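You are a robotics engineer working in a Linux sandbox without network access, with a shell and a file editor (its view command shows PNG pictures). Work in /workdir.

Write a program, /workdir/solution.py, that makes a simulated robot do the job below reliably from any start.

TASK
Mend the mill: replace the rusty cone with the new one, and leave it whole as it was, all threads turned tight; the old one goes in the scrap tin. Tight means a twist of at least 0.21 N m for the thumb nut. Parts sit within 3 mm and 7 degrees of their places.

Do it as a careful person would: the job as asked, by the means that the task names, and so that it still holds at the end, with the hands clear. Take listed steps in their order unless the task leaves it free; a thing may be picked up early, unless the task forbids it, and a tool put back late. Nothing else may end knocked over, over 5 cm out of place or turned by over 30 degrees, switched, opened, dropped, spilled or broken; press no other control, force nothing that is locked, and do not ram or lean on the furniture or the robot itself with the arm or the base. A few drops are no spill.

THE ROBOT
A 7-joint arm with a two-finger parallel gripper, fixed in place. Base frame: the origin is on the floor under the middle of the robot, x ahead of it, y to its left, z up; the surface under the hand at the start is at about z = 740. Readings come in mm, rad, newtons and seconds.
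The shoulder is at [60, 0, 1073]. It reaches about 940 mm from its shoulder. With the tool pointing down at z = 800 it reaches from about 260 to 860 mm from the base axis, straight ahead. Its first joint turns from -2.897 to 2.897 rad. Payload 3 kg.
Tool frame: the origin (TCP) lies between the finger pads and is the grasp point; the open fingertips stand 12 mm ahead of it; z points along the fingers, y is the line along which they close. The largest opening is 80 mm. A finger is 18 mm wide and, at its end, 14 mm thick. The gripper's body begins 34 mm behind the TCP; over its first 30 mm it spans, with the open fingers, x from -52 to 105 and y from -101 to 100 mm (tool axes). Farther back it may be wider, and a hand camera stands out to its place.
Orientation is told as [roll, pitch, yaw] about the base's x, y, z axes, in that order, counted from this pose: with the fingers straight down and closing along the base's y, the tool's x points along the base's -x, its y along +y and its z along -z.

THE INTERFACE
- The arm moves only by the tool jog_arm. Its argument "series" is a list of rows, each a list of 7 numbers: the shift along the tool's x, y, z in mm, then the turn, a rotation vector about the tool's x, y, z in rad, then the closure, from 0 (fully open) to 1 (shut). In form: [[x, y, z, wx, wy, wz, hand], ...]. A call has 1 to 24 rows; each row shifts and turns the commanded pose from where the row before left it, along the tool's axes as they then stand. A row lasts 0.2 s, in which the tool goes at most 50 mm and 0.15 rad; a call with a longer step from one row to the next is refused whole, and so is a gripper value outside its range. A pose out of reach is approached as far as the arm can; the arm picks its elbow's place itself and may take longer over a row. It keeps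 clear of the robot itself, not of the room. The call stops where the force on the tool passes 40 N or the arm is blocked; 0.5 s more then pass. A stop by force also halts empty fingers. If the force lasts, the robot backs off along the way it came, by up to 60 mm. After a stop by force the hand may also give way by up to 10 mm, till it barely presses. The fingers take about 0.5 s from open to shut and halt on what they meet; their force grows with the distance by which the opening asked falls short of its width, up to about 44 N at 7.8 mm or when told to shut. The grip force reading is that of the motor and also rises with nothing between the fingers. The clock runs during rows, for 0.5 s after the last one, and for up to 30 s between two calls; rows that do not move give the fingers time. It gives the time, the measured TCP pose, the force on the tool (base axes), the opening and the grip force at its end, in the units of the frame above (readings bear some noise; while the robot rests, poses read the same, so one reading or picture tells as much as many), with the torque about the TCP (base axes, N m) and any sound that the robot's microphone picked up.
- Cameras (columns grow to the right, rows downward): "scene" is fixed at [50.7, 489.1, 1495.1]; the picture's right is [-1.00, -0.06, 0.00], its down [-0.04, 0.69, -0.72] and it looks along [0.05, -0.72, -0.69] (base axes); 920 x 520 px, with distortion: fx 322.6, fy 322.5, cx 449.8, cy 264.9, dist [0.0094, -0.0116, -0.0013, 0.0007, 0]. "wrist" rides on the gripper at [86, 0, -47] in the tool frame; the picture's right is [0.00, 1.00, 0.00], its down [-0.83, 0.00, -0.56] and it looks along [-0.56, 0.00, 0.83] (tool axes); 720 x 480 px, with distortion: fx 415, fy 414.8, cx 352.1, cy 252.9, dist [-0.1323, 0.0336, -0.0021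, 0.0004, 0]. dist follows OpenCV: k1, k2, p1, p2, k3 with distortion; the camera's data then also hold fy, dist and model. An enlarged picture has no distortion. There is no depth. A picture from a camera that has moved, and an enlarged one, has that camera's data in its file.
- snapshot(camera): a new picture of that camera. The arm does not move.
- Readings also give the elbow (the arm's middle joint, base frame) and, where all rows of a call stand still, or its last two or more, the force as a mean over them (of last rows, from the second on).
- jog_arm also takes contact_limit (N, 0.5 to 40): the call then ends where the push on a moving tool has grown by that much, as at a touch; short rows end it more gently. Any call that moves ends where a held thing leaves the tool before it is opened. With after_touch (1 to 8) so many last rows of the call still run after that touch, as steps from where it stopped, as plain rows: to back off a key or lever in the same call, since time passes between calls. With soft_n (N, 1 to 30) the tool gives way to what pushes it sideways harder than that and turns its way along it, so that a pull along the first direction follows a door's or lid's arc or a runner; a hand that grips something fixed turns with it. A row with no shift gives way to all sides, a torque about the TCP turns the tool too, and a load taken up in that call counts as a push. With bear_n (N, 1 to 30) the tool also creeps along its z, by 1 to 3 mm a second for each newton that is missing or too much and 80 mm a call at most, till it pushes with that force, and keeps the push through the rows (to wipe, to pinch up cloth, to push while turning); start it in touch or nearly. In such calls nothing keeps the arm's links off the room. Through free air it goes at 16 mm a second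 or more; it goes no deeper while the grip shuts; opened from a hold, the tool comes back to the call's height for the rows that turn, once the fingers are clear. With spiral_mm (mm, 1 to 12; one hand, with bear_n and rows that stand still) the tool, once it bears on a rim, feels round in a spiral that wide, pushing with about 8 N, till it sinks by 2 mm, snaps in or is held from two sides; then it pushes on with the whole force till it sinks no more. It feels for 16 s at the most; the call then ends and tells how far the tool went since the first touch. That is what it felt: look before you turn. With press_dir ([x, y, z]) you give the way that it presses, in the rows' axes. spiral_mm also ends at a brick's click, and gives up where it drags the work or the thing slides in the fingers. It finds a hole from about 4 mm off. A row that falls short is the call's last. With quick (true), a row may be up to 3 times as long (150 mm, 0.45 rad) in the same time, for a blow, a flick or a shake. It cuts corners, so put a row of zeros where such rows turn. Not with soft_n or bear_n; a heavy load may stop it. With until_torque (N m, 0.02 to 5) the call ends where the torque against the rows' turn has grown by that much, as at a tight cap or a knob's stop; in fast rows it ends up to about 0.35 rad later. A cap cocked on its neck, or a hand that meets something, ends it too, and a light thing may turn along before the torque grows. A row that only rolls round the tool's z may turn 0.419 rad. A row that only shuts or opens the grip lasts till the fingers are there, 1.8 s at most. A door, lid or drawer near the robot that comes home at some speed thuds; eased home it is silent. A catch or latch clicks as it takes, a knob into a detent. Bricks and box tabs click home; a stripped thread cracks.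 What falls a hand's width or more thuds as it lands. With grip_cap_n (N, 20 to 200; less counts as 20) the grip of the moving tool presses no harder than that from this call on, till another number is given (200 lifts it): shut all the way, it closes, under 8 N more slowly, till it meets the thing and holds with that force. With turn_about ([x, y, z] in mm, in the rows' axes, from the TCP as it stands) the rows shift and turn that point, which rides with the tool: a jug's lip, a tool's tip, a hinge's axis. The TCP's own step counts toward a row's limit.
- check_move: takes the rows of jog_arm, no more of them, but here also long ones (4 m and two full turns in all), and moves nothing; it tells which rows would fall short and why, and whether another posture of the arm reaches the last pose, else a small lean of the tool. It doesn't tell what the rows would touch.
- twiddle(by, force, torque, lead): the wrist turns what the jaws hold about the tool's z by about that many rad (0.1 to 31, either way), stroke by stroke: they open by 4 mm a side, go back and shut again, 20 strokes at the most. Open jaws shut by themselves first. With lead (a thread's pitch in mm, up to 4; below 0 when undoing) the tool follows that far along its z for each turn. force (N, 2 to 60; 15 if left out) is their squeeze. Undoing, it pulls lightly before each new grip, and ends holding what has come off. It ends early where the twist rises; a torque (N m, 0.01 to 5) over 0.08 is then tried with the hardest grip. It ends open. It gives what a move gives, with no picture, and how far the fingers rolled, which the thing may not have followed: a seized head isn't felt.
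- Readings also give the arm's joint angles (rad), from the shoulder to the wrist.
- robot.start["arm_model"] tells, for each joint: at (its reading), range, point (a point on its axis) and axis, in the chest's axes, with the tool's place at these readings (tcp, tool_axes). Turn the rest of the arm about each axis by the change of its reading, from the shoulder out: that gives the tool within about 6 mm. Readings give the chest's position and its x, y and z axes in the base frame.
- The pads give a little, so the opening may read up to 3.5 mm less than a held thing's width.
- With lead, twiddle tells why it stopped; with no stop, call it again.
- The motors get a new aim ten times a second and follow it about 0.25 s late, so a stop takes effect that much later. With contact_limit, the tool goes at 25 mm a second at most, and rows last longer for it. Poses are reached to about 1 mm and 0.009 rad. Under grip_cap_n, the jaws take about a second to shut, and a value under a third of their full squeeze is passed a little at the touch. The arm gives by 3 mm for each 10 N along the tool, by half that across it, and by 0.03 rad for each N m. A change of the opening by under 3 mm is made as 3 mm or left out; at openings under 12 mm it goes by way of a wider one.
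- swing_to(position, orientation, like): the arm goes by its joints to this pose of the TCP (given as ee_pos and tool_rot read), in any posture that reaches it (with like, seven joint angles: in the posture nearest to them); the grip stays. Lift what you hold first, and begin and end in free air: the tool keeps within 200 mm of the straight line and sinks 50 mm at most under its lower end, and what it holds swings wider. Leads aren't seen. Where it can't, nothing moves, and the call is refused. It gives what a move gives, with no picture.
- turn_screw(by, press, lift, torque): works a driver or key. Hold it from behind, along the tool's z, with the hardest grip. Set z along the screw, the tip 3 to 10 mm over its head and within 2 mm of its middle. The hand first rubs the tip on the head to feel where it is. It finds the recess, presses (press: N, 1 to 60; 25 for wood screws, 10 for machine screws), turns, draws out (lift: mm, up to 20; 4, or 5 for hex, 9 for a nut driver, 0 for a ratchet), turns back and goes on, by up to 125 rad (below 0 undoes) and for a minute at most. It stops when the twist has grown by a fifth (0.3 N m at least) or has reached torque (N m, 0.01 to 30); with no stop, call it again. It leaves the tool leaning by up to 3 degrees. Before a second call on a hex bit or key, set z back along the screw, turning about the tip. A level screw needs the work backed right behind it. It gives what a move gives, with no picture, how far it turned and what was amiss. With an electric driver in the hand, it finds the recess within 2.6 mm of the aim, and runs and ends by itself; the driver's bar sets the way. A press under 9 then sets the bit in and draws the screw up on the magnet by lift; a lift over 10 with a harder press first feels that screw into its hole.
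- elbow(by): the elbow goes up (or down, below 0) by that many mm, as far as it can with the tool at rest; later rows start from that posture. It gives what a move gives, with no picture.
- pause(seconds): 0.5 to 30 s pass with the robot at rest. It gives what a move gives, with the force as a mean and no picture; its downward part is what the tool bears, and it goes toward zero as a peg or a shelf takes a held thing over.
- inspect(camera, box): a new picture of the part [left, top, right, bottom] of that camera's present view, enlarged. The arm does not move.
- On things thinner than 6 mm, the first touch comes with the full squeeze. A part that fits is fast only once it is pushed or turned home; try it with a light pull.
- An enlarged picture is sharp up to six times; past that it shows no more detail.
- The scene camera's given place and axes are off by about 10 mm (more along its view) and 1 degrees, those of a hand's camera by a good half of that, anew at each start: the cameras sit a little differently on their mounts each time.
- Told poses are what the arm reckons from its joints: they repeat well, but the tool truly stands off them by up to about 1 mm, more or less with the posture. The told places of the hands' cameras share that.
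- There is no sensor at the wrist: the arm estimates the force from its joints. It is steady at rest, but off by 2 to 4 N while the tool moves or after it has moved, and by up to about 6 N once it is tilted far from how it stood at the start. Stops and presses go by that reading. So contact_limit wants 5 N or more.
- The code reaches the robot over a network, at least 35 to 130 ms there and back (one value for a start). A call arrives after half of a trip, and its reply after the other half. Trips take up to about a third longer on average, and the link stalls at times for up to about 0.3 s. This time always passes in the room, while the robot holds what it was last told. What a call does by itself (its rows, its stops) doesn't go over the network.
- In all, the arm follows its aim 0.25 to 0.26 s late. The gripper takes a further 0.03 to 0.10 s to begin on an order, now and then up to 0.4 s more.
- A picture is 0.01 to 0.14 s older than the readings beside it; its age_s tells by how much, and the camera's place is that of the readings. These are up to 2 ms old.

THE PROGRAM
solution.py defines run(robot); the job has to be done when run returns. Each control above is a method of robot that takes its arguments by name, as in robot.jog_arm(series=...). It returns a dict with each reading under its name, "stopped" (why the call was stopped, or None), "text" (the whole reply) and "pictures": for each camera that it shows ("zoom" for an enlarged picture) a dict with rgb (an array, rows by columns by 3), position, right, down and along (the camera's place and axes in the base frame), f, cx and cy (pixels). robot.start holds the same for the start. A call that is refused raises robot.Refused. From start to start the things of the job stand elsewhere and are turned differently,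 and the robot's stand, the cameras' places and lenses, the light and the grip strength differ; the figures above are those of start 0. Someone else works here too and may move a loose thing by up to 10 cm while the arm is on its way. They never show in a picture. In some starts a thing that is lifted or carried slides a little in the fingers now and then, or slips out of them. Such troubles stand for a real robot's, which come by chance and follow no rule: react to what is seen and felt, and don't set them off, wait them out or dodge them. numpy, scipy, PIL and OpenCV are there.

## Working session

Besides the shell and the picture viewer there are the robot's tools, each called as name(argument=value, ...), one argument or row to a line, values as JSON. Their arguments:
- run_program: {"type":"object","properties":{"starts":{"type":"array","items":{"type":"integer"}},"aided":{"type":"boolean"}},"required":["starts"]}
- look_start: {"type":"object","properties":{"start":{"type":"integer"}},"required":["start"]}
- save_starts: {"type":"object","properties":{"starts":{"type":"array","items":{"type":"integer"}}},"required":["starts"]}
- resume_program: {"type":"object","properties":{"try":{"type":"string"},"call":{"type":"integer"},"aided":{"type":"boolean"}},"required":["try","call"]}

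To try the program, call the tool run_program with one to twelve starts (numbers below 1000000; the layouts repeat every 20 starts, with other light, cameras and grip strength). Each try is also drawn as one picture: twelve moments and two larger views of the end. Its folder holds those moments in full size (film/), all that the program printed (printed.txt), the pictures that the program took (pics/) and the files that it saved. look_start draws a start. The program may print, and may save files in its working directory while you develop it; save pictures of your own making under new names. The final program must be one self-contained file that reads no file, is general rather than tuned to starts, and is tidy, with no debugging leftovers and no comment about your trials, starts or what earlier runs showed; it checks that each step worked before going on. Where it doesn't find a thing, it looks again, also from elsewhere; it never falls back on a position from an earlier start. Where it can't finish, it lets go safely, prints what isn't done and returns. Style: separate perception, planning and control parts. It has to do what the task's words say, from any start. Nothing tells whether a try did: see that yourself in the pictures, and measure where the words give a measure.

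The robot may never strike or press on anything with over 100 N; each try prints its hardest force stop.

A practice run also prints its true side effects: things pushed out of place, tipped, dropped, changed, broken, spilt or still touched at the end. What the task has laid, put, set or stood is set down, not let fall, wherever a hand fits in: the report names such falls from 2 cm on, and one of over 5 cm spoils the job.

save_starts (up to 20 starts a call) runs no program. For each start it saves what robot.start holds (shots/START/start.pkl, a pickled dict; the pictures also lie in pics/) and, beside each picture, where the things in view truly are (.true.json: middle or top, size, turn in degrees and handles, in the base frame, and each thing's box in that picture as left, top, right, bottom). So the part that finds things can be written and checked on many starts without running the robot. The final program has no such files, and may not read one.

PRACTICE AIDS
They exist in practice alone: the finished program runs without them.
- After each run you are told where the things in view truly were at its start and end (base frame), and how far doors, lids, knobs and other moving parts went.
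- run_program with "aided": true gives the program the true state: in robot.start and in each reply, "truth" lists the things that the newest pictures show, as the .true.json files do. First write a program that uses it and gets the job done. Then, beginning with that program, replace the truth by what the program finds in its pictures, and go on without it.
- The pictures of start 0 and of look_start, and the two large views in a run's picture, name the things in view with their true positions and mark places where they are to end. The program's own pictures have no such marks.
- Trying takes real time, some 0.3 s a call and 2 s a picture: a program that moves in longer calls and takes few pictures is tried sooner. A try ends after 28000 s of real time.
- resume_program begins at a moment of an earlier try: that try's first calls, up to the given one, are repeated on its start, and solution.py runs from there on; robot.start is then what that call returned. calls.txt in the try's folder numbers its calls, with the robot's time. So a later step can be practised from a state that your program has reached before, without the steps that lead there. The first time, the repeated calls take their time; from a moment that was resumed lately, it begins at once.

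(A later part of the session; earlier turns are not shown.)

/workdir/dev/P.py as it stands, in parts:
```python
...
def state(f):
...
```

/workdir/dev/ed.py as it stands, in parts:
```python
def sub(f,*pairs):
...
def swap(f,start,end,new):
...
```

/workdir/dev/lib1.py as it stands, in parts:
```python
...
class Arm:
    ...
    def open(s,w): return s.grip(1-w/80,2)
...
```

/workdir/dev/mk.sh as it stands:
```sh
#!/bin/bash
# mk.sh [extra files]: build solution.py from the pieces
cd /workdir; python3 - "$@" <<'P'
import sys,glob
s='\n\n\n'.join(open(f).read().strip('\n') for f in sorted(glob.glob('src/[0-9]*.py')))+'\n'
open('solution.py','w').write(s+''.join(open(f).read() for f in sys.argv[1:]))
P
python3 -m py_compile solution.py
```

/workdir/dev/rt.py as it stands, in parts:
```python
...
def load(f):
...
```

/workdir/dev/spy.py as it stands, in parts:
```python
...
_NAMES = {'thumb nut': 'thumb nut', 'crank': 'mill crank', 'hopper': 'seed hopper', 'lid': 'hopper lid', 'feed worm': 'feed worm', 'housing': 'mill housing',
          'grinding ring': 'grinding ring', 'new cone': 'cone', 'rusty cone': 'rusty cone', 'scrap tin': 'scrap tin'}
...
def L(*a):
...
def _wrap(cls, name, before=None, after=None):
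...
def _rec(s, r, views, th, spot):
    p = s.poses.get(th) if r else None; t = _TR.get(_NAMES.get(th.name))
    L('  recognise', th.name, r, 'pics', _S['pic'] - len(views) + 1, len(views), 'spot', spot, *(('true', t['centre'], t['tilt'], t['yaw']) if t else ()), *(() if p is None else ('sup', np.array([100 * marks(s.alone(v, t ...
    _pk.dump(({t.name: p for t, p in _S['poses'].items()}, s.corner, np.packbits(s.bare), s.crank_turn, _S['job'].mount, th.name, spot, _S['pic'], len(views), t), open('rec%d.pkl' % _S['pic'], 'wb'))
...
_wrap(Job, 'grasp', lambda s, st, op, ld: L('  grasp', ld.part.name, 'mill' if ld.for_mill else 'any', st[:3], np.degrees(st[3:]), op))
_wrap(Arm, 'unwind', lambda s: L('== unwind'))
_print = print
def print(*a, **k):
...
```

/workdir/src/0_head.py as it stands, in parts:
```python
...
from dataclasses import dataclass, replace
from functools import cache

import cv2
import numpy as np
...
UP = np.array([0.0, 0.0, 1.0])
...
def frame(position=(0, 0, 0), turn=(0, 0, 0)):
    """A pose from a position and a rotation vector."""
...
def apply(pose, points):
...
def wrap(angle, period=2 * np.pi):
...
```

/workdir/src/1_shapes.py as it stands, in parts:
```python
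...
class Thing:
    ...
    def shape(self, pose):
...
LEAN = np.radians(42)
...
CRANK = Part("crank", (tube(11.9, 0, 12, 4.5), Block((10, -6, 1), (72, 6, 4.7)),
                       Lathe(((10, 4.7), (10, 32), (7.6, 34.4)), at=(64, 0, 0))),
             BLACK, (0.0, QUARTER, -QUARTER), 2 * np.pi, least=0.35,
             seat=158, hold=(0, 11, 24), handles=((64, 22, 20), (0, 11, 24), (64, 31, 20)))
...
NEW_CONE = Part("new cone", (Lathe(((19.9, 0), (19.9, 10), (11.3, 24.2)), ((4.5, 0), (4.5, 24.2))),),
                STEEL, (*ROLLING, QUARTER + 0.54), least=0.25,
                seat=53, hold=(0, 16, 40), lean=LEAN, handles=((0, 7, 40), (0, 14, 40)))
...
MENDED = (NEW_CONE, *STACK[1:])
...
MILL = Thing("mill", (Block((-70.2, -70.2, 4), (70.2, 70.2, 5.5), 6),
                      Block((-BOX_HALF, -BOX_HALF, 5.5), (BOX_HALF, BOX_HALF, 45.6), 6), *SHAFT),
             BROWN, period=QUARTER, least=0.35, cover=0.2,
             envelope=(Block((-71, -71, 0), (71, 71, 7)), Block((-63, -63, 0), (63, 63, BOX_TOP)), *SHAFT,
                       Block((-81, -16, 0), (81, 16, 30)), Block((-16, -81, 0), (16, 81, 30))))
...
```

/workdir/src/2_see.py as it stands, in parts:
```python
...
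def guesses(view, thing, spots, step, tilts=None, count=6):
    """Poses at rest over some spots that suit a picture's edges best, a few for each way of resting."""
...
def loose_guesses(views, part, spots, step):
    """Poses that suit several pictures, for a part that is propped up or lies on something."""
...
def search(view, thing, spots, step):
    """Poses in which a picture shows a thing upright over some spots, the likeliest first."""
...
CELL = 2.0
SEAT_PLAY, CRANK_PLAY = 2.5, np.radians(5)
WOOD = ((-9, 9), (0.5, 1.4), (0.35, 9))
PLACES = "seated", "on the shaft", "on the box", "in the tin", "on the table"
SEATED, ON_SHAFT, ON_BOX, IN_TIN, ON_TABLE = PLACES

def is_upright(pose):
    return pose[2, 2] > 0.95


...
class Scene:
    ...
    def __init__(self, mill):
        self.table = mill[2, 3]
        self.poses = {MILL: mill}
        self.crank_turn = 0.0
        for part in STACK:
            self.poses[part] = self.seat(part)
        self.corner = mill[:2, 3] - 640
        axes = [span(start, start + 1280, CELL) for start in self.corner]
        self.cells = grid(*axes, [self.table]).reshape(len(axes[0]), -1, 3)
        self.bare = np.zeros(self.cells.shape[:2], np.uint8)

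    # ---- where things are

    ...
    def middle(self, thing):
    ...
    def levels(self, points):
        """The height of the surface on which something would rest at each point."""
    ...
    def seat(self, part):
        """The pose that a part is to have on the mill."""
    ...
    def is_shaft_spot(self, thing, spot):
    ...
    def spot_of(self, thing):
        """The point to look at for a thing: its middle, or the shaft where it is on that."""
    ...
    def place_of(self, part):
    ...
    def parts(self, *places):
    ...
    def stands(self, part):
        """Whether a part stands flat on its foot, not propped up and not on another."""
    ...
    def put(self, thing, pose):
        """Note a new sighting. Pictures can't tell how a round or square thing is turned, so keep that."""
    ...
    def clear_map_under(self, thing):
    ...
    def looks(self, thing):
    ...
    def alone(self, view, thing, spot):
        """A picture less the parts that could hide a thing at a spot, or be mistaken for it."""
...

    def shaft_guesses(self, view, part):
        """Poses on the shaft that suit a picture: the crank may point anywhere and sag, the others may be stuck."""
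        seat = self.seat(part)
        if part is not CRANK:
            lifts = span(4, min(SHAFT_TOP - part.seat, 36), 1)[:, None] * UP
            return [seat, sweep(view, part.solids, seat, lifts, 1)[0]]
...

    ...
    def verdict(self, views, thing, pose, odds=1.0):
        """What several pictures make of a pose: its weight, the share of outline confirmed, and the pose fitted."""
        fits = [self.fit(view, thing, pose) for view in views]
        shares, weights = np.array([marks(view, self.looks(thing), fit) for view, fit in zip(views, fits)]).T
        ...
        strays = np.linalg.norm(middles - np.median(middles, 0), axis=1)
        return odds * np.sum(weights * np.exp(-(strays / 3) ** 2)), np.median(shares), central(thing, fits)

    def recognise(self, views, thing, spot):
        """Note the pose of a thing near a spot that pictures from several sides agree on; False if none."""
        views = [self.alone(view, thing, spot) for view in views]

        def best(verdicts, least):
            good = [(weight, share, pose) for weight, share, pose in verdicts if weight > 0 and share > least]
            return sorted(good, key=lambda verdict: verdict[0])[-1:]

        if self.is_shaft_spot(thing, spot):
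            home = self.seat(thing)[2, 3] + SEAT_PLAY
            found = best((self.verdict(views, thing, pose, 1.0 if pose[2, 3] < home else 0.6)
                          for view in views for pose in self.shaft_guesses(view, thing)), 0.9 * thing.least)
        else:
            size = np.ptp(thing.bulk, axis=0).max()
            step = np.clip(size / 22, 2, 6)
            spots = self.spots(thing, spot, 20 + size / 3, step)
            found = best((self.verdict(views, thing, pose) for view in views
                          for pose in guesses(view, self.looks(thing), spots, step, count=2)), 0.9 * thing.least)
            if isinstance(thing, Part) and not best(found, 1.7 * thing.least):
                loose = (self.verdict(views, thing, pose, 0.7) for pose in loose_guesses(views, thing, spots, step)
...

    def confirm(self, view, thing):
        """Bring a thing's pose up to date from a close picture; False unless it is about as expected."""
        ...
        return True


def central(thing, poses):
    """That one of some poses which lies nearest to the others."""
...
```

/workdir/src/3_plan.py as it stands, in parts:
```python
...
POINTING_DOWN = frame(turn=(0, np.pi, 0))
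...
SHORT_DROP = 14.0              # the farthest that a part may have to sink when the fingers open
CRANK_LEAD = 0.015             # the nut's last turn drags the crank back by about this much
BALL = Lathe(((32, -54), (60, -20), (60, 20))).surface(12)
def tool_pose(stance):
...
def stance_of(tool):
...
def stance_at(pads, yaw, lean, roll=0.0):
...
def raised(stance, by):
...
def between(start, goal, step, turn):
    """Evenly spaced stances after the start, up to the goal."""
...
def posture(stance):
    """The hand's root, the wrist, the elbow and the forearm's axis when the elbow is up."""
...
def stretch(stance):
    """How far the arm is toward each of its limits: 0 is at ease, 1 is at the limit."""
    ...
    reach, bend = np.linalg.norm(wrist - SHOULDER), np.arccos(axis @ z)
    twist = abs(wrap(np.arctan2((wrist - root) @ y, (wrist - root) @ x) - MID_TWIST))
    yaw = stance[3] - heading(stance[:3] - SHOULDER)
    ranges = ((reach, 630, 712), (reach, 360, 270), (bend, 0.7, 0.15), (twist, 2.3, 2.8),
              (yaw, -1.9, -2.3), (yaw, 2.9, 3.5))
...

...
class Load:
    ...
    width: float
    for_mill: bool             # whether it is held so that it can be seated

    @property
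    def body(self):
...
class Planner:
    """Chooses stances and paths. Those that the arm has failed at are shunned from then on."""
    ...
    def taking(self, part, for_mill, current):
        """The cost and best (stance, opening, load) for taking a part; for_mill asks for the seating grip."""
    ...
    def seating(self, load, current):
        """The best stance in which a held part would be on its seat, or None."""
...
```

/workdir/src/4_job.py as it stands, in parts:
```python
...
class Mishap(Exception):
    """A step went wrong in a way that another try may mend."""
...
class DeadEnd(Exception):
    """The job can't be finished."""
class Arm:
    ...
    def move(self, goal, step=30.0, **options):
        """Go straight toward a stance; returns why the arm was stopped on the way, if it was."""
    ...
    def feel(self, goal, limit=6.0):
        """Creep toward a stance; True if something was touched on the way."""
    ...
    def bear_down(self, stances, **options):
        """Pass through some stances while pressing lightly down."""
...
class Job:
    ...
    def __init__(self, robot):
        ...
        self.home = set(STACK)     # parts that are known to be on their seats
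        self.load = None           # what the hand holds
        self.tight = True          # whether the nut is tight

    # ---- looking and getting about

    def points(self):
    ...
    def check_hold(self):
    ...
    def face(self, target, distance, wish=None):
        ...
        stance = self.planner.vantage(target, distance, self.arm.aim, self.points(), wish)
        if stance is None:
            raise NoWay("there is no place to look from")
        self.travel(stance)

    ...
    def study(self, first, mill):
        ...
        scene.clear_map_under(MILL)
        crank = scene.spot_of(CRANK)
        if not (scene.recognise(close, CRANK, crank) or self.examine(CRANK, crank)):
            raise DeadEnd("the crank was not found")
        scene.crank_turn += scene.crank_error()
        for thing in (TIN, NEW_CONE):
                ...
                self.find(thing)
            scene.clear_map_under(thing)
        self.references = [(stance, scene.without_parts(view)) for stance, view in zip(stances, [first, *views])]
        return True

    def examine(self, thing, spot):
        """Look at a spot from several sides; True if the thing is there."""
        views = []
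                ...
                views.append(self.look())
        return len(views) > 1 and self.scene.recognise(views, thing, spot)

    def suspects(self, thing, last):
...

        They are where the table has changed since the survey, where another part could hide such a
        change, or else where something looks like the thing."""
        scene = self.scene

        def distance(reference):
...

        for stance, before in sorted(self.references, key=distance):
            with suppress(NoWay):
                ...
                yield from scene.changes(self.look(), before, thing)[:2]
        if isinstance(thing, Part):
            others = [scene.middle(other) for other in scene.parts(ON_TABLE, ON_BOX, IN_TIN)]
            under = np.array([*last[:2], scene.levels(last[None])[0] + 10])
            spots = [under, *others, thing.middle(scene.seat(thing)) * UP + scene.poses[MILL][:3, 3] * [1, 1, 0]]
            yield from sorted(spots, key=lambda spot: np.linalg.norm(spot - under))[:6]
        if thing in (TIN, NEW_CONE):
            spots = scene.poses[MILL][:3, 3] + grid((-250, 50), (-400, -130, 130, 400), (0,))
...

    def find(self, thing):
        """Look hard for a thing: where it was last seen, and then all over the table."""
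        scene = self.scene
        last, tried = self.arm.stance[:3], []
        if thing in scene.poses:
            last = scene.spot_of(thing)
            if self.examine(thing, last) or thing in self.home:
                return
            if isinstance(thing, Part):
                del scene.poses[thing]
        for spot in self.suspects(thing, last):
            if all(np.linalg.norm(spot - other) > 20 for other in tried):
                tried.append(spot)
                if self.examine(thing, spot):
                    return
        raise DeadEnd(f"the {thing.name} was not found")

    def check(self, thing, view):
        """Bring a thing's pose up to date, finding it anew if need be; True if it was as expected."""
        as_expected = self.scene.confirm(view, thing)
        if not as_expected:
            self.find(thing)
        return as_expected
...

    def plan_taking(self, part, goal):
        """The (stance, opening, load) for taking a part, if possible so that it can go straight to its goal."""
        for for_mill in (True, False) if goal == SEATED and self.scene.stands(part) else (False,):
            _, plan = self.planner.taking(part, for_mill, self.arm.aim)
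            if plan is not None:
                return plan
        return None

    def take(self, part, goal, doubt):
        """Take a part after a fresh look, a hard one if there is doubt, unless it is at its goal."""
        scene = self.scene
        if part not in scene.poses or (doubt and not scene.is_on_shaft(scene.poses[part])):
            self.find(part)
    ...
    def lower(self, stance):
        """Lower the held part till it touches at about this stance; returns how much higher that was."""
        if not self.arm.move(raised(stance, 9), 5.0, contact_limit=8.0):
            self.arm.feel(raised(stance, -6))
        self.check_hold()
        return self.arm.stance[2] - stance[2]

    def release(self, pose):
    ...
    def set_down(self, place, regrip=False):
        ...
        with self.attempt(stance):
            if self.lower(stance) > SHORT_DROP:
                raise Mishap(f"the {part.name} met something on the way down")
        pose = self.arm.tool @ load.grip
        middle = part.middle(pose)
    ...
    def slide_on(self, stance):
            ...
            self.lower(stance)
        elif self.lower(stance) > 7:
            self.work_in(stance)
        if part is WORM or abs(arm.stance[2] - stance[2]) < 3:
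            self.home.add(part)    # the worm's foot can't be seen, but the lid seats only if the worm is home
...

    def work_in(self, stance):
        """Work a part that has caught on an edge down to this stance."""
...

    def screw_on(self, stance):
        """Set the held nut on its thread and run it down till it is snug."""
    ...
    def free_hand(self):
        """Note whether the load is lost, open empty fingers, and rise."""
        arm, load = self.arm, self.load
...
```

View /workdir/v/a.png

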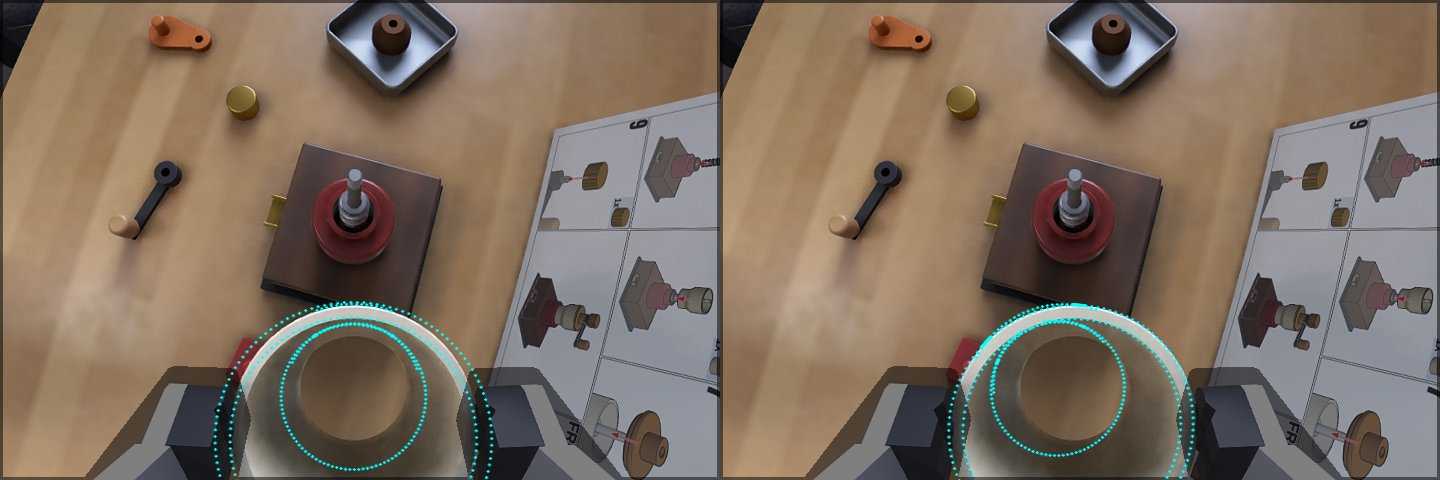

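```bash
cd /workdir; cat dev/ed.py; cp -r src /tmp/src_038; cat dev/mc.py dev/tin.py; grep -n 'recognise' dev/*.py | cut -c1-140
```

```text
def sub(f,*pairs):
    f='/workdir/src/'+f; s=open(f).read()
    for a,b in pairs:
        assert s.count(a)==1,(f,a,s.count(a)); s=s.replace(a,b)
    open(f,'w').write(s)
def swap(f,start,end,new):
    f='/workdir/src/'+f; s=open(f).read(); assert s.count(start)==1,(start,s.count(start)); i=s.index(start); j=s.index(end,i+1) if end else len(s)
    open(f,'w').write(s[:i]+new+s[j:])
# Monte Carlo: how often is there no grip for a dropped part?
from P import *
from multiprocessing import Pool
import collections
def case(a):
    f,seed=a; rng=np.random.default_rng(seed); sc,_=state(f); pl=Planner(sc)
    parked=[p for p in sc.parts(ON_TABLE)]
    part=parked[rng.integers(len(parked))]; home=sc.middle(part); del sc.poses[part]; mill=sc.poses[MILL][:3,3]
    room=Room(sc); h=np.maximum(sc.clutter(),sc.tops(sc.poses))
    for _ in range(200):
        u=np.clip(rng.uniform(-0.3,1.5),0,1); p=mill+(home-mill)*u+np.r_[rng.normal(0,35,2),0]; p[2]=sc.levels(p[None])[0]
        tilt=0.0 if rng.random()<0.5 else part.tilts[rng.integers(len(part.tilts))]
        pose=part.resting(tilt,rng.uniform(0,6.28),p); b=apply(pose,part.bulk)
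        if np.all(h[sc.cell(b)]+sc.table<=b[:,2]+1) and (p[2]==sc.table or sc.over(MILL,BOX_HALF-6,p[None])[0] or sc.over(TIN,TIN_HALF,p[None])[0]): break
    else: return None
    sc.poses[part]=pose; cur=stance_at((560,200,1050),0.5,0); t0=time.process_time()
    c,o=pl.taking(part,False,cur); dt=time.process_time()-t0
    res='ok' if o else 'none'
    if not o:
        if hasattr(pl,'dragging'):
            t1=time.process_time(); d=pl.dragging(part,cur); dt=time.process_time()-t1
            if d is None: res+=' nodrag'
            else:
                sc.poses[part]=frame(d[1][:3]-d[0][:3])@pose; res+=' drag-ok' if pl.taking(part,False,cur)[1] else ' drag-no'
    return res,part.name,round(np.degrees(tilt)),sc.place_of(part),(p-mill).round(),dt,f.split('/')[-2],seed
if __name__=='__main__':
    fs=[]
    for d in glob.glob('/workdir/runs/028_*'):
        s=sorted(glob.glob(d+'/state*.pkl'),key=lambda f:int(f.split('state')[-1][:-4])); fs+=s[2:12]
    fs.sort(); N=int(sys.argv[1]); rng=np.random.default_rng(0)
    with Pool(2) as P_: R=[r for r in P_.map(case,[(fs[rng.integers(len(fs))],i) for i in range(N)]) if r]
    print(collections.Counter(r[0] for r in R),'time',np.percentile([r[5] for r in R],[50,90,100]))
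    for r in R:
        if r[0]!='ok': print(*r[:5],*r[6:])
from P import *
from multiprocessing import Pool
def one(f):
    sc,_=state(f); pl=Planner(sc); cur=stance_at((660,225,1000),2.09,LEAN)
    sc.poses[OLD_CONE]=sc.seat(OLD_CONE)
    c,(st,op,load)=pl.taking(OLD_CONE,True,cur)
    load.grip=np.linalg.inv(tool_pose(st*[1,1,1,1,1,0]))@sc.poses[OLD_CONE]; del sc.poses[OLD_CONE]
    s=pl.putting(load,IN_TIN,st)
    if s is None: return f.split('/')[-2],None
    pts=np.vstack([hand_points(40),load.body]); v=pl.vantage(sc.middle(TIN),260,st,pts,s); h=pl.hover(s,pts)
    return f.split('/')[-2],(s[:3]-sc.poses[TIN][:3,3]).round(),np.degrees(s[3:5]).round(),stretch(s).max().round(2),v is not None and pl.route(v,h,pts,True) is not None,[pl.taking(NEW_CONE,k,s)[0].__round__(1) for k in (True,False)]
fs={}
for d in sorted(glob.glob('/workdir/runs/03[124]_*')):
    L=[l for l in open(d+'/log.txt') if 'bring rusty' in l]
    if L: fs[int(d.split('start')[1])%20]=d+'/state%s.pkl'%L[0].split('#')[1].split()[0]
with Pool(2) as P_:
    for r in P_.map(one,[fs[k] for k in sorted(fs)]): print(*r)
dev/rt.py:19:        m=re.search(r'recognise .* pics (\d+) (\d+)',l)
dev/rt.py:23:    sc,views,th,spot,t=load(f); t0=time.process_time(); r=sc.recognise(views,th,spot); dt=time.process_time()-t0
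dev/rv.py:6:    sc,views,th,spot,t=load(f); ok=sc.recognise(views,th,spot)
dev/spy.py:50:    L('  recognise', th.name, r, 'pics', _S['pic'] - len(views) + 1, len(views), 'spot', spot, *(('true', t['centre'], t['tilt
dev/spy.py:52:_wrap(Scene, 'recognise', lambda s, *a: _S.update(poses=dict(s.poses)), _rec)
```

```bash
cd /workdir/dev; python3 - <<'E'
from ed import *
sub('0_head.py',("from functools import cache\n","from functools import cache\nfrom typing import NamedTuple\n"))
sub('2_see.py',
('''def is_upright(pose):
    return pose[2, 2] > 0.95
''','''class Sighting(NamedTuple):
    """What several pictures make of a pose."""
    weight: float
    share: float               # of the outline that they confirm
    pose: np.ndarray


def best_of(sightings, least=0.0):
    """The weightiest sighting with over this share of the outline confirmed, or None."""
    good = [each for each in sightings if each and each.weight > 0 and each.share > least]
    return max(good, key=lambda each: each.weight, default=None)


def is_upright(pose):
    return pose[2, 2] > 0.95
'''),
("SEAT_PLAY, CRANK_PLAY = 2.5, np.radians(5)\n","SEAT_PLAY, CRANK_PLAY = 2.5, np.radians(5)\nPLAIN = 0.35                   # with this share of its outline confirmed, a thing is no look-alike\n"),
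("        self.bare = np.zeros(self.cells.shape[:2], np.uint8)\n","        self.bare = np.zeros(self.cells.shape[:2], np.uint8)\n        self.covered = []          # spots on which parts stood during the survey\n"),
('''    def shaft_guesses(self, view, part):''','''    def hiding_places(self, part, last):
        """Spots where a part may lie without showing as a change, from under its last place outward."""
        spots = [np.array([*last[:2], self.levels(last[None])[0] + 10]), *self.covered,
                 np.array([*self.poses[MILL][:2, 3], part.middle(self.seat(part))[2]]),
                 *map(self.middle, self.parts(ON_TABLE, ON_BOX, IN_TIN))]
        return sorted(spots, key=lambda spot: np.hypot(*(spot - last)[:2]))

    def shaft_guesses(self, view, part):'''),
('''        """What several pictures make of a pose: its weight, the share of outline confirmed, and the pose fitted."""
''','''        """The sighting that several pictures give when a pose is fitted to each."""
'''),
("        return odds * np.sum(weights * np.exp(-(strays / 3) ** 2)), np.median(shares), central(thing, fits)",
 "        return Sighting(odds * np.sum(weights * np.exp(-(strays / 3) ** 2)), np.median(shares), central(thing, fits))"))
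swap('2_see.py','    def recognise(self, views, thing, spot):','    def confirm(','''    def recognise(self, views, thing, spot):
        """The sighting of a thing near a spot that pictures from several sides agree on, or None."""
        views = [self.alone(view, thing, spot) for view in views]
        if self.is_shaft_spot(thing, spot):
            home = self.seat(thing)[2, 3] + SEAT_PLAY
            return best_of((self.verdict(views, thing, pose, 1.0 if pose[2, 3] < home else 0.6)
                            for view in views for pose in self.shaft_guesses(view, thing)), 0.9 * thing.least)
        size = np.ptp(thing.bulk, axis=0).max()
        step = np.clip(size / 22, 2, 6)
        spots = self.spots(thing, spot, 20 + size / 3, step)
        resting = best_of((self.verdict(views, thing, pose) for view in views
                           for pose in guesses(view, self.looks(thing), spots, step, count=2)), 0.9 * thing.least)
        if not isinstance(thing, Part) or best_of([resting], 1.7 * thing.least):
            return resting
        loose = (self.verdict(views, thing, pose, 0.7) for pose in loose_guesses(views, thing, spots, step)
                 if apply(pose, thing.bulk)[:, 2].min() > self.table - 4)
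        return best_of([resting, best_of(loose, 1.15 * thing.least)])

''')
sub('3_plan.py',
("    for_mill: bool             # whether it is held so that it can be seated\n",
 "    for_mill: bool             # whether it is held so that it can be seated\n    sag: float = 0.0           # how much too early it touched down last time, as it does once it has slid\n"),
("(bend, 0.7, 0.15)","(bend, 0.75, 0.45)"),
("CRANK_LEAD = 0.015 ","DETOUR = 6.0                   # the cost of putting a part down only to take it up again\nCRANK_LEAD = 0.015 "))
sub('4_job.py',
('''        crank = scene.spot_of(CRANK)
        if not (scene.recognise(close, CRANK, crank) or self.examine(CRANK, crank)):
            raise DeadEnd("the crank was not found")
''','''        crank = scene.recognise(close, CRANK, scene.spot_of(CRANK)) or self.examine(CRANK, scene.spot_of(CRANK))
        if not crank:
            raise DeadEnd("the crank was not found")
        scene.put(CRANK, crank.pose)
'''),
("            scene.clear_map_under(thing)\n","            scene.clear_map_under(thing)\n        scene.covered.append(scene.middle(NEW_CONE))\n"),
('''"""Look at a spot from several sides; True if the thing is there."""''','''"""Look at a spot from several sides; returns the sighting of the thing there, or None."""'''),
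("        return len(views) > 1 and self.scene.recognise(views, thing, spot)","        return self.scene.recognise(views, thing, spot) if len(views) > 1 else None"),
('''        They are where the table has changed since the survey, where another part could hide such a
        change, or else where something looks like the thing."""
        scene = self.scene
''','''        They are right under that place, where the table has changed since the survey, where such a
        change could be hidden, or else where something looks like the thing."""
        scene = self.scene
        hiding = scene.hiding_places(thing, last)[:7] if isinstance(thing, Part) else []
'''),
('''        for stance, before in sorted(self.references, key=distance):''','''        yield from (spot for spot in hiding if np.hypot(*(spot - last)[:2]) < 60)
        for stance, before in sorted(self.references, key=distance):'''),
('''        if isinstance(thing, Part):
            others = [scene.middle(other) for other in scene.parts(ON_TABLE, ON_BOX, IN_TIN)]
            under = np.array([*last[:2], scene.levels(last[None])[0] + 10])
            spots = [under, *others, thing.middle(scene.seat(thing)) * UP + scene.poses[MILL][:3, 3] * [1, 1, 0]]
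            yield from sorted(spots, key=lambda spot: np.linalg.norm(spot - under))[:6]
''','''        yield from hiding
'''),
('''        if not self.arm.move(raised(stance, 9), 5.0, contact_limit=8.0):
            self.arm.feel(raised(stance, -6))
        self.check_hold()
''','''        self.arm.move(raised(stance, 9), 5.0, contact_limit=8.0)
        self.check_hold()
        self.arm.feel(raised(stance, -6))
        self.check_hold()
'''),
('''            if self.lower(stance) > SHORT_DROP:
                raise Mishap(f"the {part.name} met something on the way down")
''','''            before, load.sag = load.sag, self.lower(stance)
            if load.sag > before + SHORT_DROP:
                raise Mishap(f"the {part.name} touches down too early")
'''),
('''        if stance is None:
            self.load.for_mill = False
            raise''','''        if stance is None:
            raise'''),
('''        elif self.lower(stance) > 7:
            self.work_in(stance)
''','''        elif self.lower(stance) > 7:
            self.work_in(stance, play=SHORT_DROP)
'''),
('''        """Note whether the load is lost, open empty fingers, and rise."""''','''        """Note whether the load is lost, open empty fingers, and rise. A load that stays may have slid."""'''),
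('''            self.load = None
        if not self.load and arm.closure == 1:
''','''            self.load = None
        if self.load:
            load.for_mill = False
        elif arm.closure == 1:
'''))
swap('4_job.py','    def find(self, thing):','    def check(self','''    def find(self, thing):
        """Look hard for a thing: where it was last seen, and then all over the table till it shows plainly."""
        scene = self.scene
        last, tried, sightings = self.arm.stance[:3], [], []
        if thing in scene.poses:
            last = scene.spot_of(thing)
            tried, sightings = [last], [self.examine(thing, last)]
            if thing in self.home and not best_of(sightings, PLAIN):
                return
            if isinstance(thing, Part) and not best_of(sightings):
                del scene.poses[thing]
        suspects = self.suspects(thing, last)
        while not best_of(sightings, PLAIN) and (spot := next(suspects, None)) is not None:
            if all(np.linalg.norm(spot - other) > 20 for other in tried):
                tried.append(spot)
                sightings.append(self.examine(thing, spot))
        found = best_of(sightings, PLAIN) or best_of(sightings)
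        if not found:
            raise DeadEnd(f"the {thing.name} was not found")
        scene.put(thing, found.pose)

''')
swap('4_job.py','    def plan_taking(self','    def take(self','''    def plan_taking(self, part, goal):
        """The (stance, opening, load) for taking a part, if possible so that it can go straight to its goal."""
        cost, plan = np.inf, None
        if goal == SEATED and self.scene.stands(part):
            cost, plan = self.planner.taking(part, True, self.arm.aim)
        if cost > DETOUR:
            other_cost, other = self.planner.taking(part, False, self.arm.aim)
            if other_cost + DETOUR < cost:
                return other
        return plan

''')
swap('4_job.py','    def work_in(self','    def screw_on(','''    def work_in(self, stance, play=3.5):
        """Work a part that has caught on an edge down to this stance, or to within `play` of it.

        A part that has slid down in the fingers is home before the hand is."""
        arm, start = self.arm, self.arm.aim
        self.check_hold()
        arm.bear_down([start] * 3, spiral_mm=5)
        if arm.stance[2] > start[2] - 2:
            arm.bear_down([*between(arm.aim, raised(start, arm.aim[2] - start[2]), 1.5, 0.01)])
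        if arm.stance[2] > stance[2] + 3.5:
            arm.feel(raised(arm.aim, stance[2] - 2 - arm.aim[2]))
        if arm.stance[2] > stance[2] + play:
            raise Mishap(f"the {self.load.part.name} does not go down the shaft")

''')
s=open('spy.py').read()
s=s.replace("p = s.poses.get(th) if r else None; t = _TR.get(_NAMES.get(th.name))\n    L('  recognise', th.name, r,","p = r.pose if r else None; t = _TR.get(_NAMES.get(th.name))\n    L('  recognise', th.name, bool(r),")
s=s.replace("for v in views]).round(), s.place_of(th) if isinstance(th, Part) else '', _err","for v in views]).round(), 'w %.0f' % r.weight, th.middle(p), _err")
s=s.replace("_wrap(Arm, 'unwind'","_wrap(Planner, 'taking', after=lambda s, r, part, fm, cur: s.scene is _S['job'].scene and r[0] > 4 and L('  taking cost', part.name, fm, '%.1f' % r[0]))\n_wrap(Arm, 'unwind'")
open('spy.py','w').write(s)
E
cat > costs.py <<'E'
from P import *
from multiprocessing import Pool
import collections,re
def one(a):
    f,name=a; sc,_=state(f); pl=Planner(sc); part={t.name:t for t in MENDED}[name]
    if part not in sc.poses or not sc.stands(part): return None
    cur=stance_at(sc.poses[MILL][:3,3]+(0,0,230),1.0,0)
    c,p=pl.taking(part,True,cur); ok=None
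    if p: ok=pl.seating(p[2],p[0]) is not None
    return name,round(float(c),1),ok,int(f.split('start')[1].split('/')[0])
A=[]
for d in sorted(glob.glob('/workdir/runs/03[248]_*')):
    seen=set()
    for l in open(d+'/log.txt'):
        m=re.search(r'#(\d+) == bring (.*) seated',l)
        if m and m[2] not in seen: seen.add(m[2]); A.append((d+'/state%s.pkl'%m[1],m[2]))
with Pool(2) as P_: R=[r for r in P_.map(one,A) if r]
D=collections.defaultdict(list)
for n,c,ok,s in R: D[n].append((c,s%20,ok))
for n,v in D.items(): print(n,len(v),'median',np.median([c for c,_,_ in v]),'top',[(c,s) for c,s,_ in sorted(v,key=lambda e:e[0])[-9:]],'noseat',[s for c,s,ok in v if ok is False])
E
python3 costs.py; python3 tin.py
```

```text
new cone 30 median 3.6 top [(inf, 15), (inf, 4), (inf, 12), (inf, 14), (inf, 18), (inf, 4), (inf, 5), (inf, 12), (inf, 16)] noseat []
grinding ring 28 median 0.5 top [(0.5, 10), (0.6, 9), (0.6, 18), (0.7, 7), (0.7, 14), (0.8, 12), (0.8, 16), (0.9, 6), (2.0, 6)] noseat []
housing 28 median 0.3 top [(0.3, 16), (0.4, 6), (0.4, 7), (0.4, 13), (0.4, 6), (0.5, 2), (0.6, 3), (0.6, 18), (0.7, 6)] noseat []
feed worm 28 median 0.6 top [(0.7, 13), (0.7, 15), (0.7, 4), (0.7, 7), (0.7, 10), (0.7, 12), (0.7, 14), (0.7, 4), (0.7, 10)] noseat []
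hopper 28 median 0.4 top [(0.4, 12), (0.4, 17), (0.4, 18), (0.4, 0), (0.4, 2), (0.4, 5), (0.4, 6), (0.4, 16), (0.5, 15)] noseat []
lid 27 median 1.6 top [(inf, 8), (inf, 9), (inf, 11), (inf, 15), (inf, 7), (inf, 12), (inf, 17), (inf, 0), (inf, 5)] noseat []
crank 27 median 2.6 top [(inf, 2), (inf, 6), (inf, 15), (inf, 3), (inf, 4), (inf, 6), (inf, 2), (inf, 6), (inf, 19)] noseat []
thumb nut 26 median 1.35 top [(1.4, 10), (1.5, 13), (1.5, 12), (1.5, 19), (1.6, 4), (2.0, 18), (inf, 10), (inf, 3), (inf, 14)] noseat []
034_start40 [-0. -0. 20.] [165.  42.] 0.5 True [np.float64(7.1), np.float64(1.6)]
031_start1 [ 0.  0. 20.] [165.  42.] 0.44 True [inf, np.float64(3.1)]
032_start22 [-10.   2.  20.] [165.  42.] 0.27 True [np.float64(2.8), np.float64(1.0)]
034_start23 [ 0.  0. 20.] [150.  42.] 0.15 True [np.float64(1.6), np.float64(0.9)]
034_start24 [ 0. -0. 20.] [150.  42.] 0.21 True [inf, np.float64(1.3)]
032_start25 [-12.  -9.  40.] [165.  58.] 1.0 True [inf, np.float64(1.0)]
034_start26 [-11.  -0.  23.] [165.  50.] 0.59 True [np.float64(3.1), np.float64(1.0)]
034_start27 [ 0.  0. 20.] [150.  42.] 0.34 True [np.float64(1.6), np.float64(0.7)]
032_start28 [ 0. -0. 20.] [165.  42.] 0.41 True [np.float64(5.7), np.float64(1.8)]
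032_start29 [ 0.  0. 20.] [150.  42.] 0.33 True [np.float64(1.1), np.float64(0.8)]
034_start30 [-0.  0. 20.] [135.  42.] 0.14 True [np.float64(0.2), np.float64(0.7)]
032_start31 [ 0.  0. 20.] [165.  42.] 0.33 True [np.float64(3.8), np.float64(0.8)]
034_start32 [-0. -0. 20.] [150.  42.] 0.07 True [inf, np.float64(4.2)]
032_start33 [ 0.  0. 20.] [150.  42.] 0.21 True [np.float64(3.0), np.float64(0.8)]
034_start34 [ 0. -0. 20.] [120.  42.] 0.19 True [inf, np.float64(1.6)]
032_start35 [ 0.  0. 20.] [150.  42.] 0.65 True [inf, np.float64(0.8)]
031_start16 [-0.  0. 20.] [165.  42.] 0.54 True [inf, np.float64(1.0)]
034_start37 [-0.  0. 23.] [150.  50.] 0.13 True [np.float64(3.9), np.float64(1.6)]
034_start38 [ 0. -0. 20.] [150.  42.] 0.0 True [inf, np.float64(3.8)]
031_start19 [ 0.  0. 20.] [150.  42.] 0.75 True [np.float64(2.2), np.float64(1.5)]
```

```bash
cd /workdir/dev; cat > roll5.py <<'E'
from P import *
import re,collections
D=collections.defaultdict(list)
for f in sorted(glob.glob('/workdir/runs/03[48]_*/log.txt')):
    for l in open(f):
        m=re.search(r'jog_arm \d+ \{.contact_limit[^}]*\} (\[.*?\]) (\[.*?\]) F .* q3 (\S+) elb (\d+)',l)
        if not m: continue
        pos,rot=eval(m[1]),eval(m[2]); tool=frame(pos,Rotation.from_euler('xyz',rot).as_rotvec())@POINTING_DOWN; st=stance_of(tool)
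        root,wrist,elbow,axis=posture(st); z=tool[:3,2]; side=np.cross(UP,axis); side/=np.linalg.norm(side); inward=np.cross(side,axis)
        r5=np.degrees(np.arctan2(abs(z@side),z@inward)); bend=np.arccos(axis@z)
        D[int(r5//10)*10].append((abs(float(m[3])),elbow[2]-float(m[4]),bend))
for k in sorted(D):
    a=np.array(D[k]); print(k,len(a),'q3',np.percentile(a[:,0],[50,90,100]),'sag',np.percentile(a[:,1],[50,90,100]).round(),'bend',np.percentile(a[:,2],[0,50]))
for yaw in (90,105,120,135,150,165,180):
    st=stance_at((641,40,755.5),np.radians(yaw),LEAN); root,wrist,elbow,axis=posture(st); z=tool_pose(st)[:3,2]; side=np.cross(UP,axis); side/=np.linalg.norm(side); inward=np.cross(side,axis)
    print(yaw,np.degrees(np.arctan2(abs(z@side),z@inward)).round())
E
python3 roll5.py
```

```text
0 923 q3 [0.2 0.6 0.9] sag [ 1. 15. 31.] bend [0.28 0.82]
10 89 q3 [0.2 0.5 0.8] sag [ 1. 15. 25.] bend [0.39 0.59]
20 162 q3 [0.1 0.4 0.6] sag [ 1.  7. 18.] bend [0.3  1.49]
30 239 q3 [0.1 0.4 0.6] sag [ 0.  7. 14.] bend [0.8  1.31]
40 456 q3 [0.1 0.3 0.5] sag [ 0.  3. 17.] bend [0.74 1.14]
50 293 q3 [0.2 0.4 0.7] sag [ 1.  5. 17.] bend [0.6  0.94]
60 167 q3 [0.2 0.4 0.8] sag [ 1.  6. 24.] bend [0.53 0.81]
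70 79 q3 [0.2  0.52 0.8 ] sag [ 1.  9. 28.] bend [0.48 0.75]
80 39 q3 [0.4  0.52 0.8 ] sag [ 2.  7. 17.] bend [0.49 0.7 ]
90 21 q3 [0.2 0.6 1. ] sag [ 1. 10. 39.] bend [0.59 0.67]
100 10 q3 [0.15 0.91 1.  ] sag [ 0. 55. 65.] bend [0.4  0.65]
110 17 q3 [0.5 0.5 0.5] sag [66. 67. 67.] bend [0.4  0.43]
130 4 q3 [0.4 0.4 0.4] sag [6. 7. 7.] bend [0.44 0.89]
140 5 q3 [0.  0.2 0.2] sag [0. 2. 2.] bend [0.47 0.79]
90 52.0
105 65.0
120 79.0
135 96.0
150 115.0
165 139.0
180 171.0
```

```bash
cd /workdir/dev; python3 - <<'E'
from ed import *
sub('3_plan.py',
("(bend, 0.75, 0.45)","(bend, 0.7, 0.5 if bent_back else 0.15)"),
("    twist = abs(wrap(","    bent_back = z[2] > np.cos(bend) * axis[2]\n    twist = abs(wrap("))
E
python3 - <<'E'
from P import *
for yaw in (0,90,105,120,135,150,165,180):
    st=stance_at((641,40,755.5),np.radians(yaw),LEAN); print(yaw,stretch(st))
E
python3 costs.py; python3 tin.py
```

```text
0 [0.43 0.   0.   0.   0.   0.  ]
90 [0. 0. 0. 0. 0. 0.]
105 [0. 0. 0. 0. 0. 0.]
120 [0.   0.   0.01 0.   0.   0.  ]
135 [0.   0.   0.67 0.   0.   0.  ]
150 [0.   0.   1.29 0.   0.   0.  ]
165 [0.   0.   1.85 0.   0.   0.  ]
180 [0.   0.   2.21 0.   0.   0.29]
new cone 30 median 3.25 top [(inf, 5), (inf, 4), (inf, 12), (inf, 14), (inf, 18), (inf, 4), (inf, 5), (inf, 12), (inf, 16)] noseat []
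grinding ring 28 median 0.45 top [(0.5, 4), (0.5, 10), (0.6, 9), (0.7, 7), (0.7, 14), (0.7, 16), (0.8, 12), (0.9, 6), (2.0, 6)] noseat []
housing 28 median 0.3 top [(0.3, 10), (0.3, 16), (0.4, 6), (0.4, 7), (0.4, 6), (0.5, 2), (0.6, 3), (0.6, 18), (0.6, 6)] noseat []
feed worm 28 median 0.6 top [(0.7, 13), (0.7, 15), (0.7, 4), (0.7, 7), (0.7, 10), (0.7, 12), (0.7, 14), (0.7, 4), (0.7, 10)] noseat []
hopper 28 median 0.4 top [(0.4, 7), (0.4, 12), (0.4, 17), (0.4, 18), (0.4, 0), (0.4, 2), (0.4, 5), (0.4, 6), (0.4, 16)] noseat []
lid 27 median 0.3 top [(1.0, 9), (1.0, 11), (1.0, 7), (1.0, 0), (1.0, 5), (1.1, 15), (1.1, 12), (1.2, 17), (inf, 7)] noseat []
crank 27 median 1.3 top [(1.4, 0), (1.5, 5), (1.5, 5), (1.6, 8), (2.3, 6), (2.4, 6), (2.5, 2), (2.6, 2), (2.8, 6)] noseat []
thumb nut 26 median 0.3 top [(0.3, 10), (0.3, 19), (0.4, 2), (0.4, 12), (0.5, 14), (0.5, 18), (0.5, 2), (inf, 10), (inf, 3)] noseat []
034_start40 [-0. -0. 20.] [165.  42.] 0.5 True [np.float64(6.6), np.float64(1.6)]
031_start1 [ 0.  0. 20.] [165.  42.] 0.44 True [inf, np.float64(3.1)]
032_start22 [-10.   2.  20.] [165.  42.] 0.23 True [np.float64(2.8), np.float64(1.0)]
034_start23 [ 0.  0. 20.] [150.  42.] 0.1 True [np.float64(1.2), np.float64(0.7)]
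034_start24 [ 0. -0. 20.] [150.  42.] 0.21 True [inf, np.float64(0.8)]
032_start25 [-12.  -9.  40.] [165.  58.] 1.0 True [inf, np.float64(0.9)]
034_start26 [-11.  -0.  23.] [165.  50.] 0.59 True [np.float64(1.9), np.float64(0.8)]
034_start27 [ 0.  0. 20.] [150.  42.] 0.24 True [np.float64(1.2), np.float64(0.7)]
032_start28 [ 0. -0. 20.] [165.  42.] 0.41 True [np.float64(5.7), np.float64(1.8)]
032_start29 [ 0.  0. 20.] [165.  42.] 0.13 True [np.float64(1.2), np.float64(0.8)]
034_start30 [-0.  0. 20.] [135.  42.] 0.14 True [np.float64(0.2), np.float64(0.7)]
032_start31 [ 0.  0. 20.] [165.  42.] 0.26 True [np.float64(3.8), np.float64(0.8)]
034_start32 [-0. -0. 20.] [150.  42.] 0.07 True [inf, np.float64(4.2)]
032_start33 [ 0.  0. 20.] [150.  42.] 0.02 True [np.float64(3.0), np.float64(0.8)]
034_start34 [ 0. -0. 20.] [120.  42.] 0.19 True [inf, np.float64(1.6)]
032_start35 [ 0.  0. 20.] [165.  42.] 0.5 True [inf, np.float64(0.8)]
031_start16 [-0.  0. 20.] [180.  42.] 0.38 True [inf, np.float64(0.8)]
034_start37 [-0.  0. 23.] [150.  50.] 0.13 True [np.float64(3.7), np.float64(1.6)]
034_start38 [ 0. -0. 20.] [150.  42.] 0.0 True [inf, np.float64(3.8)]
031_start19 [ 0.  0. 20.] [150.  42.] 0.75 True [np.float64(2.2), np.float64(1.0)]
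```

```bash
cd /workdir; dev/mk.sh dev/spy.py
```

```text
(no output)
```

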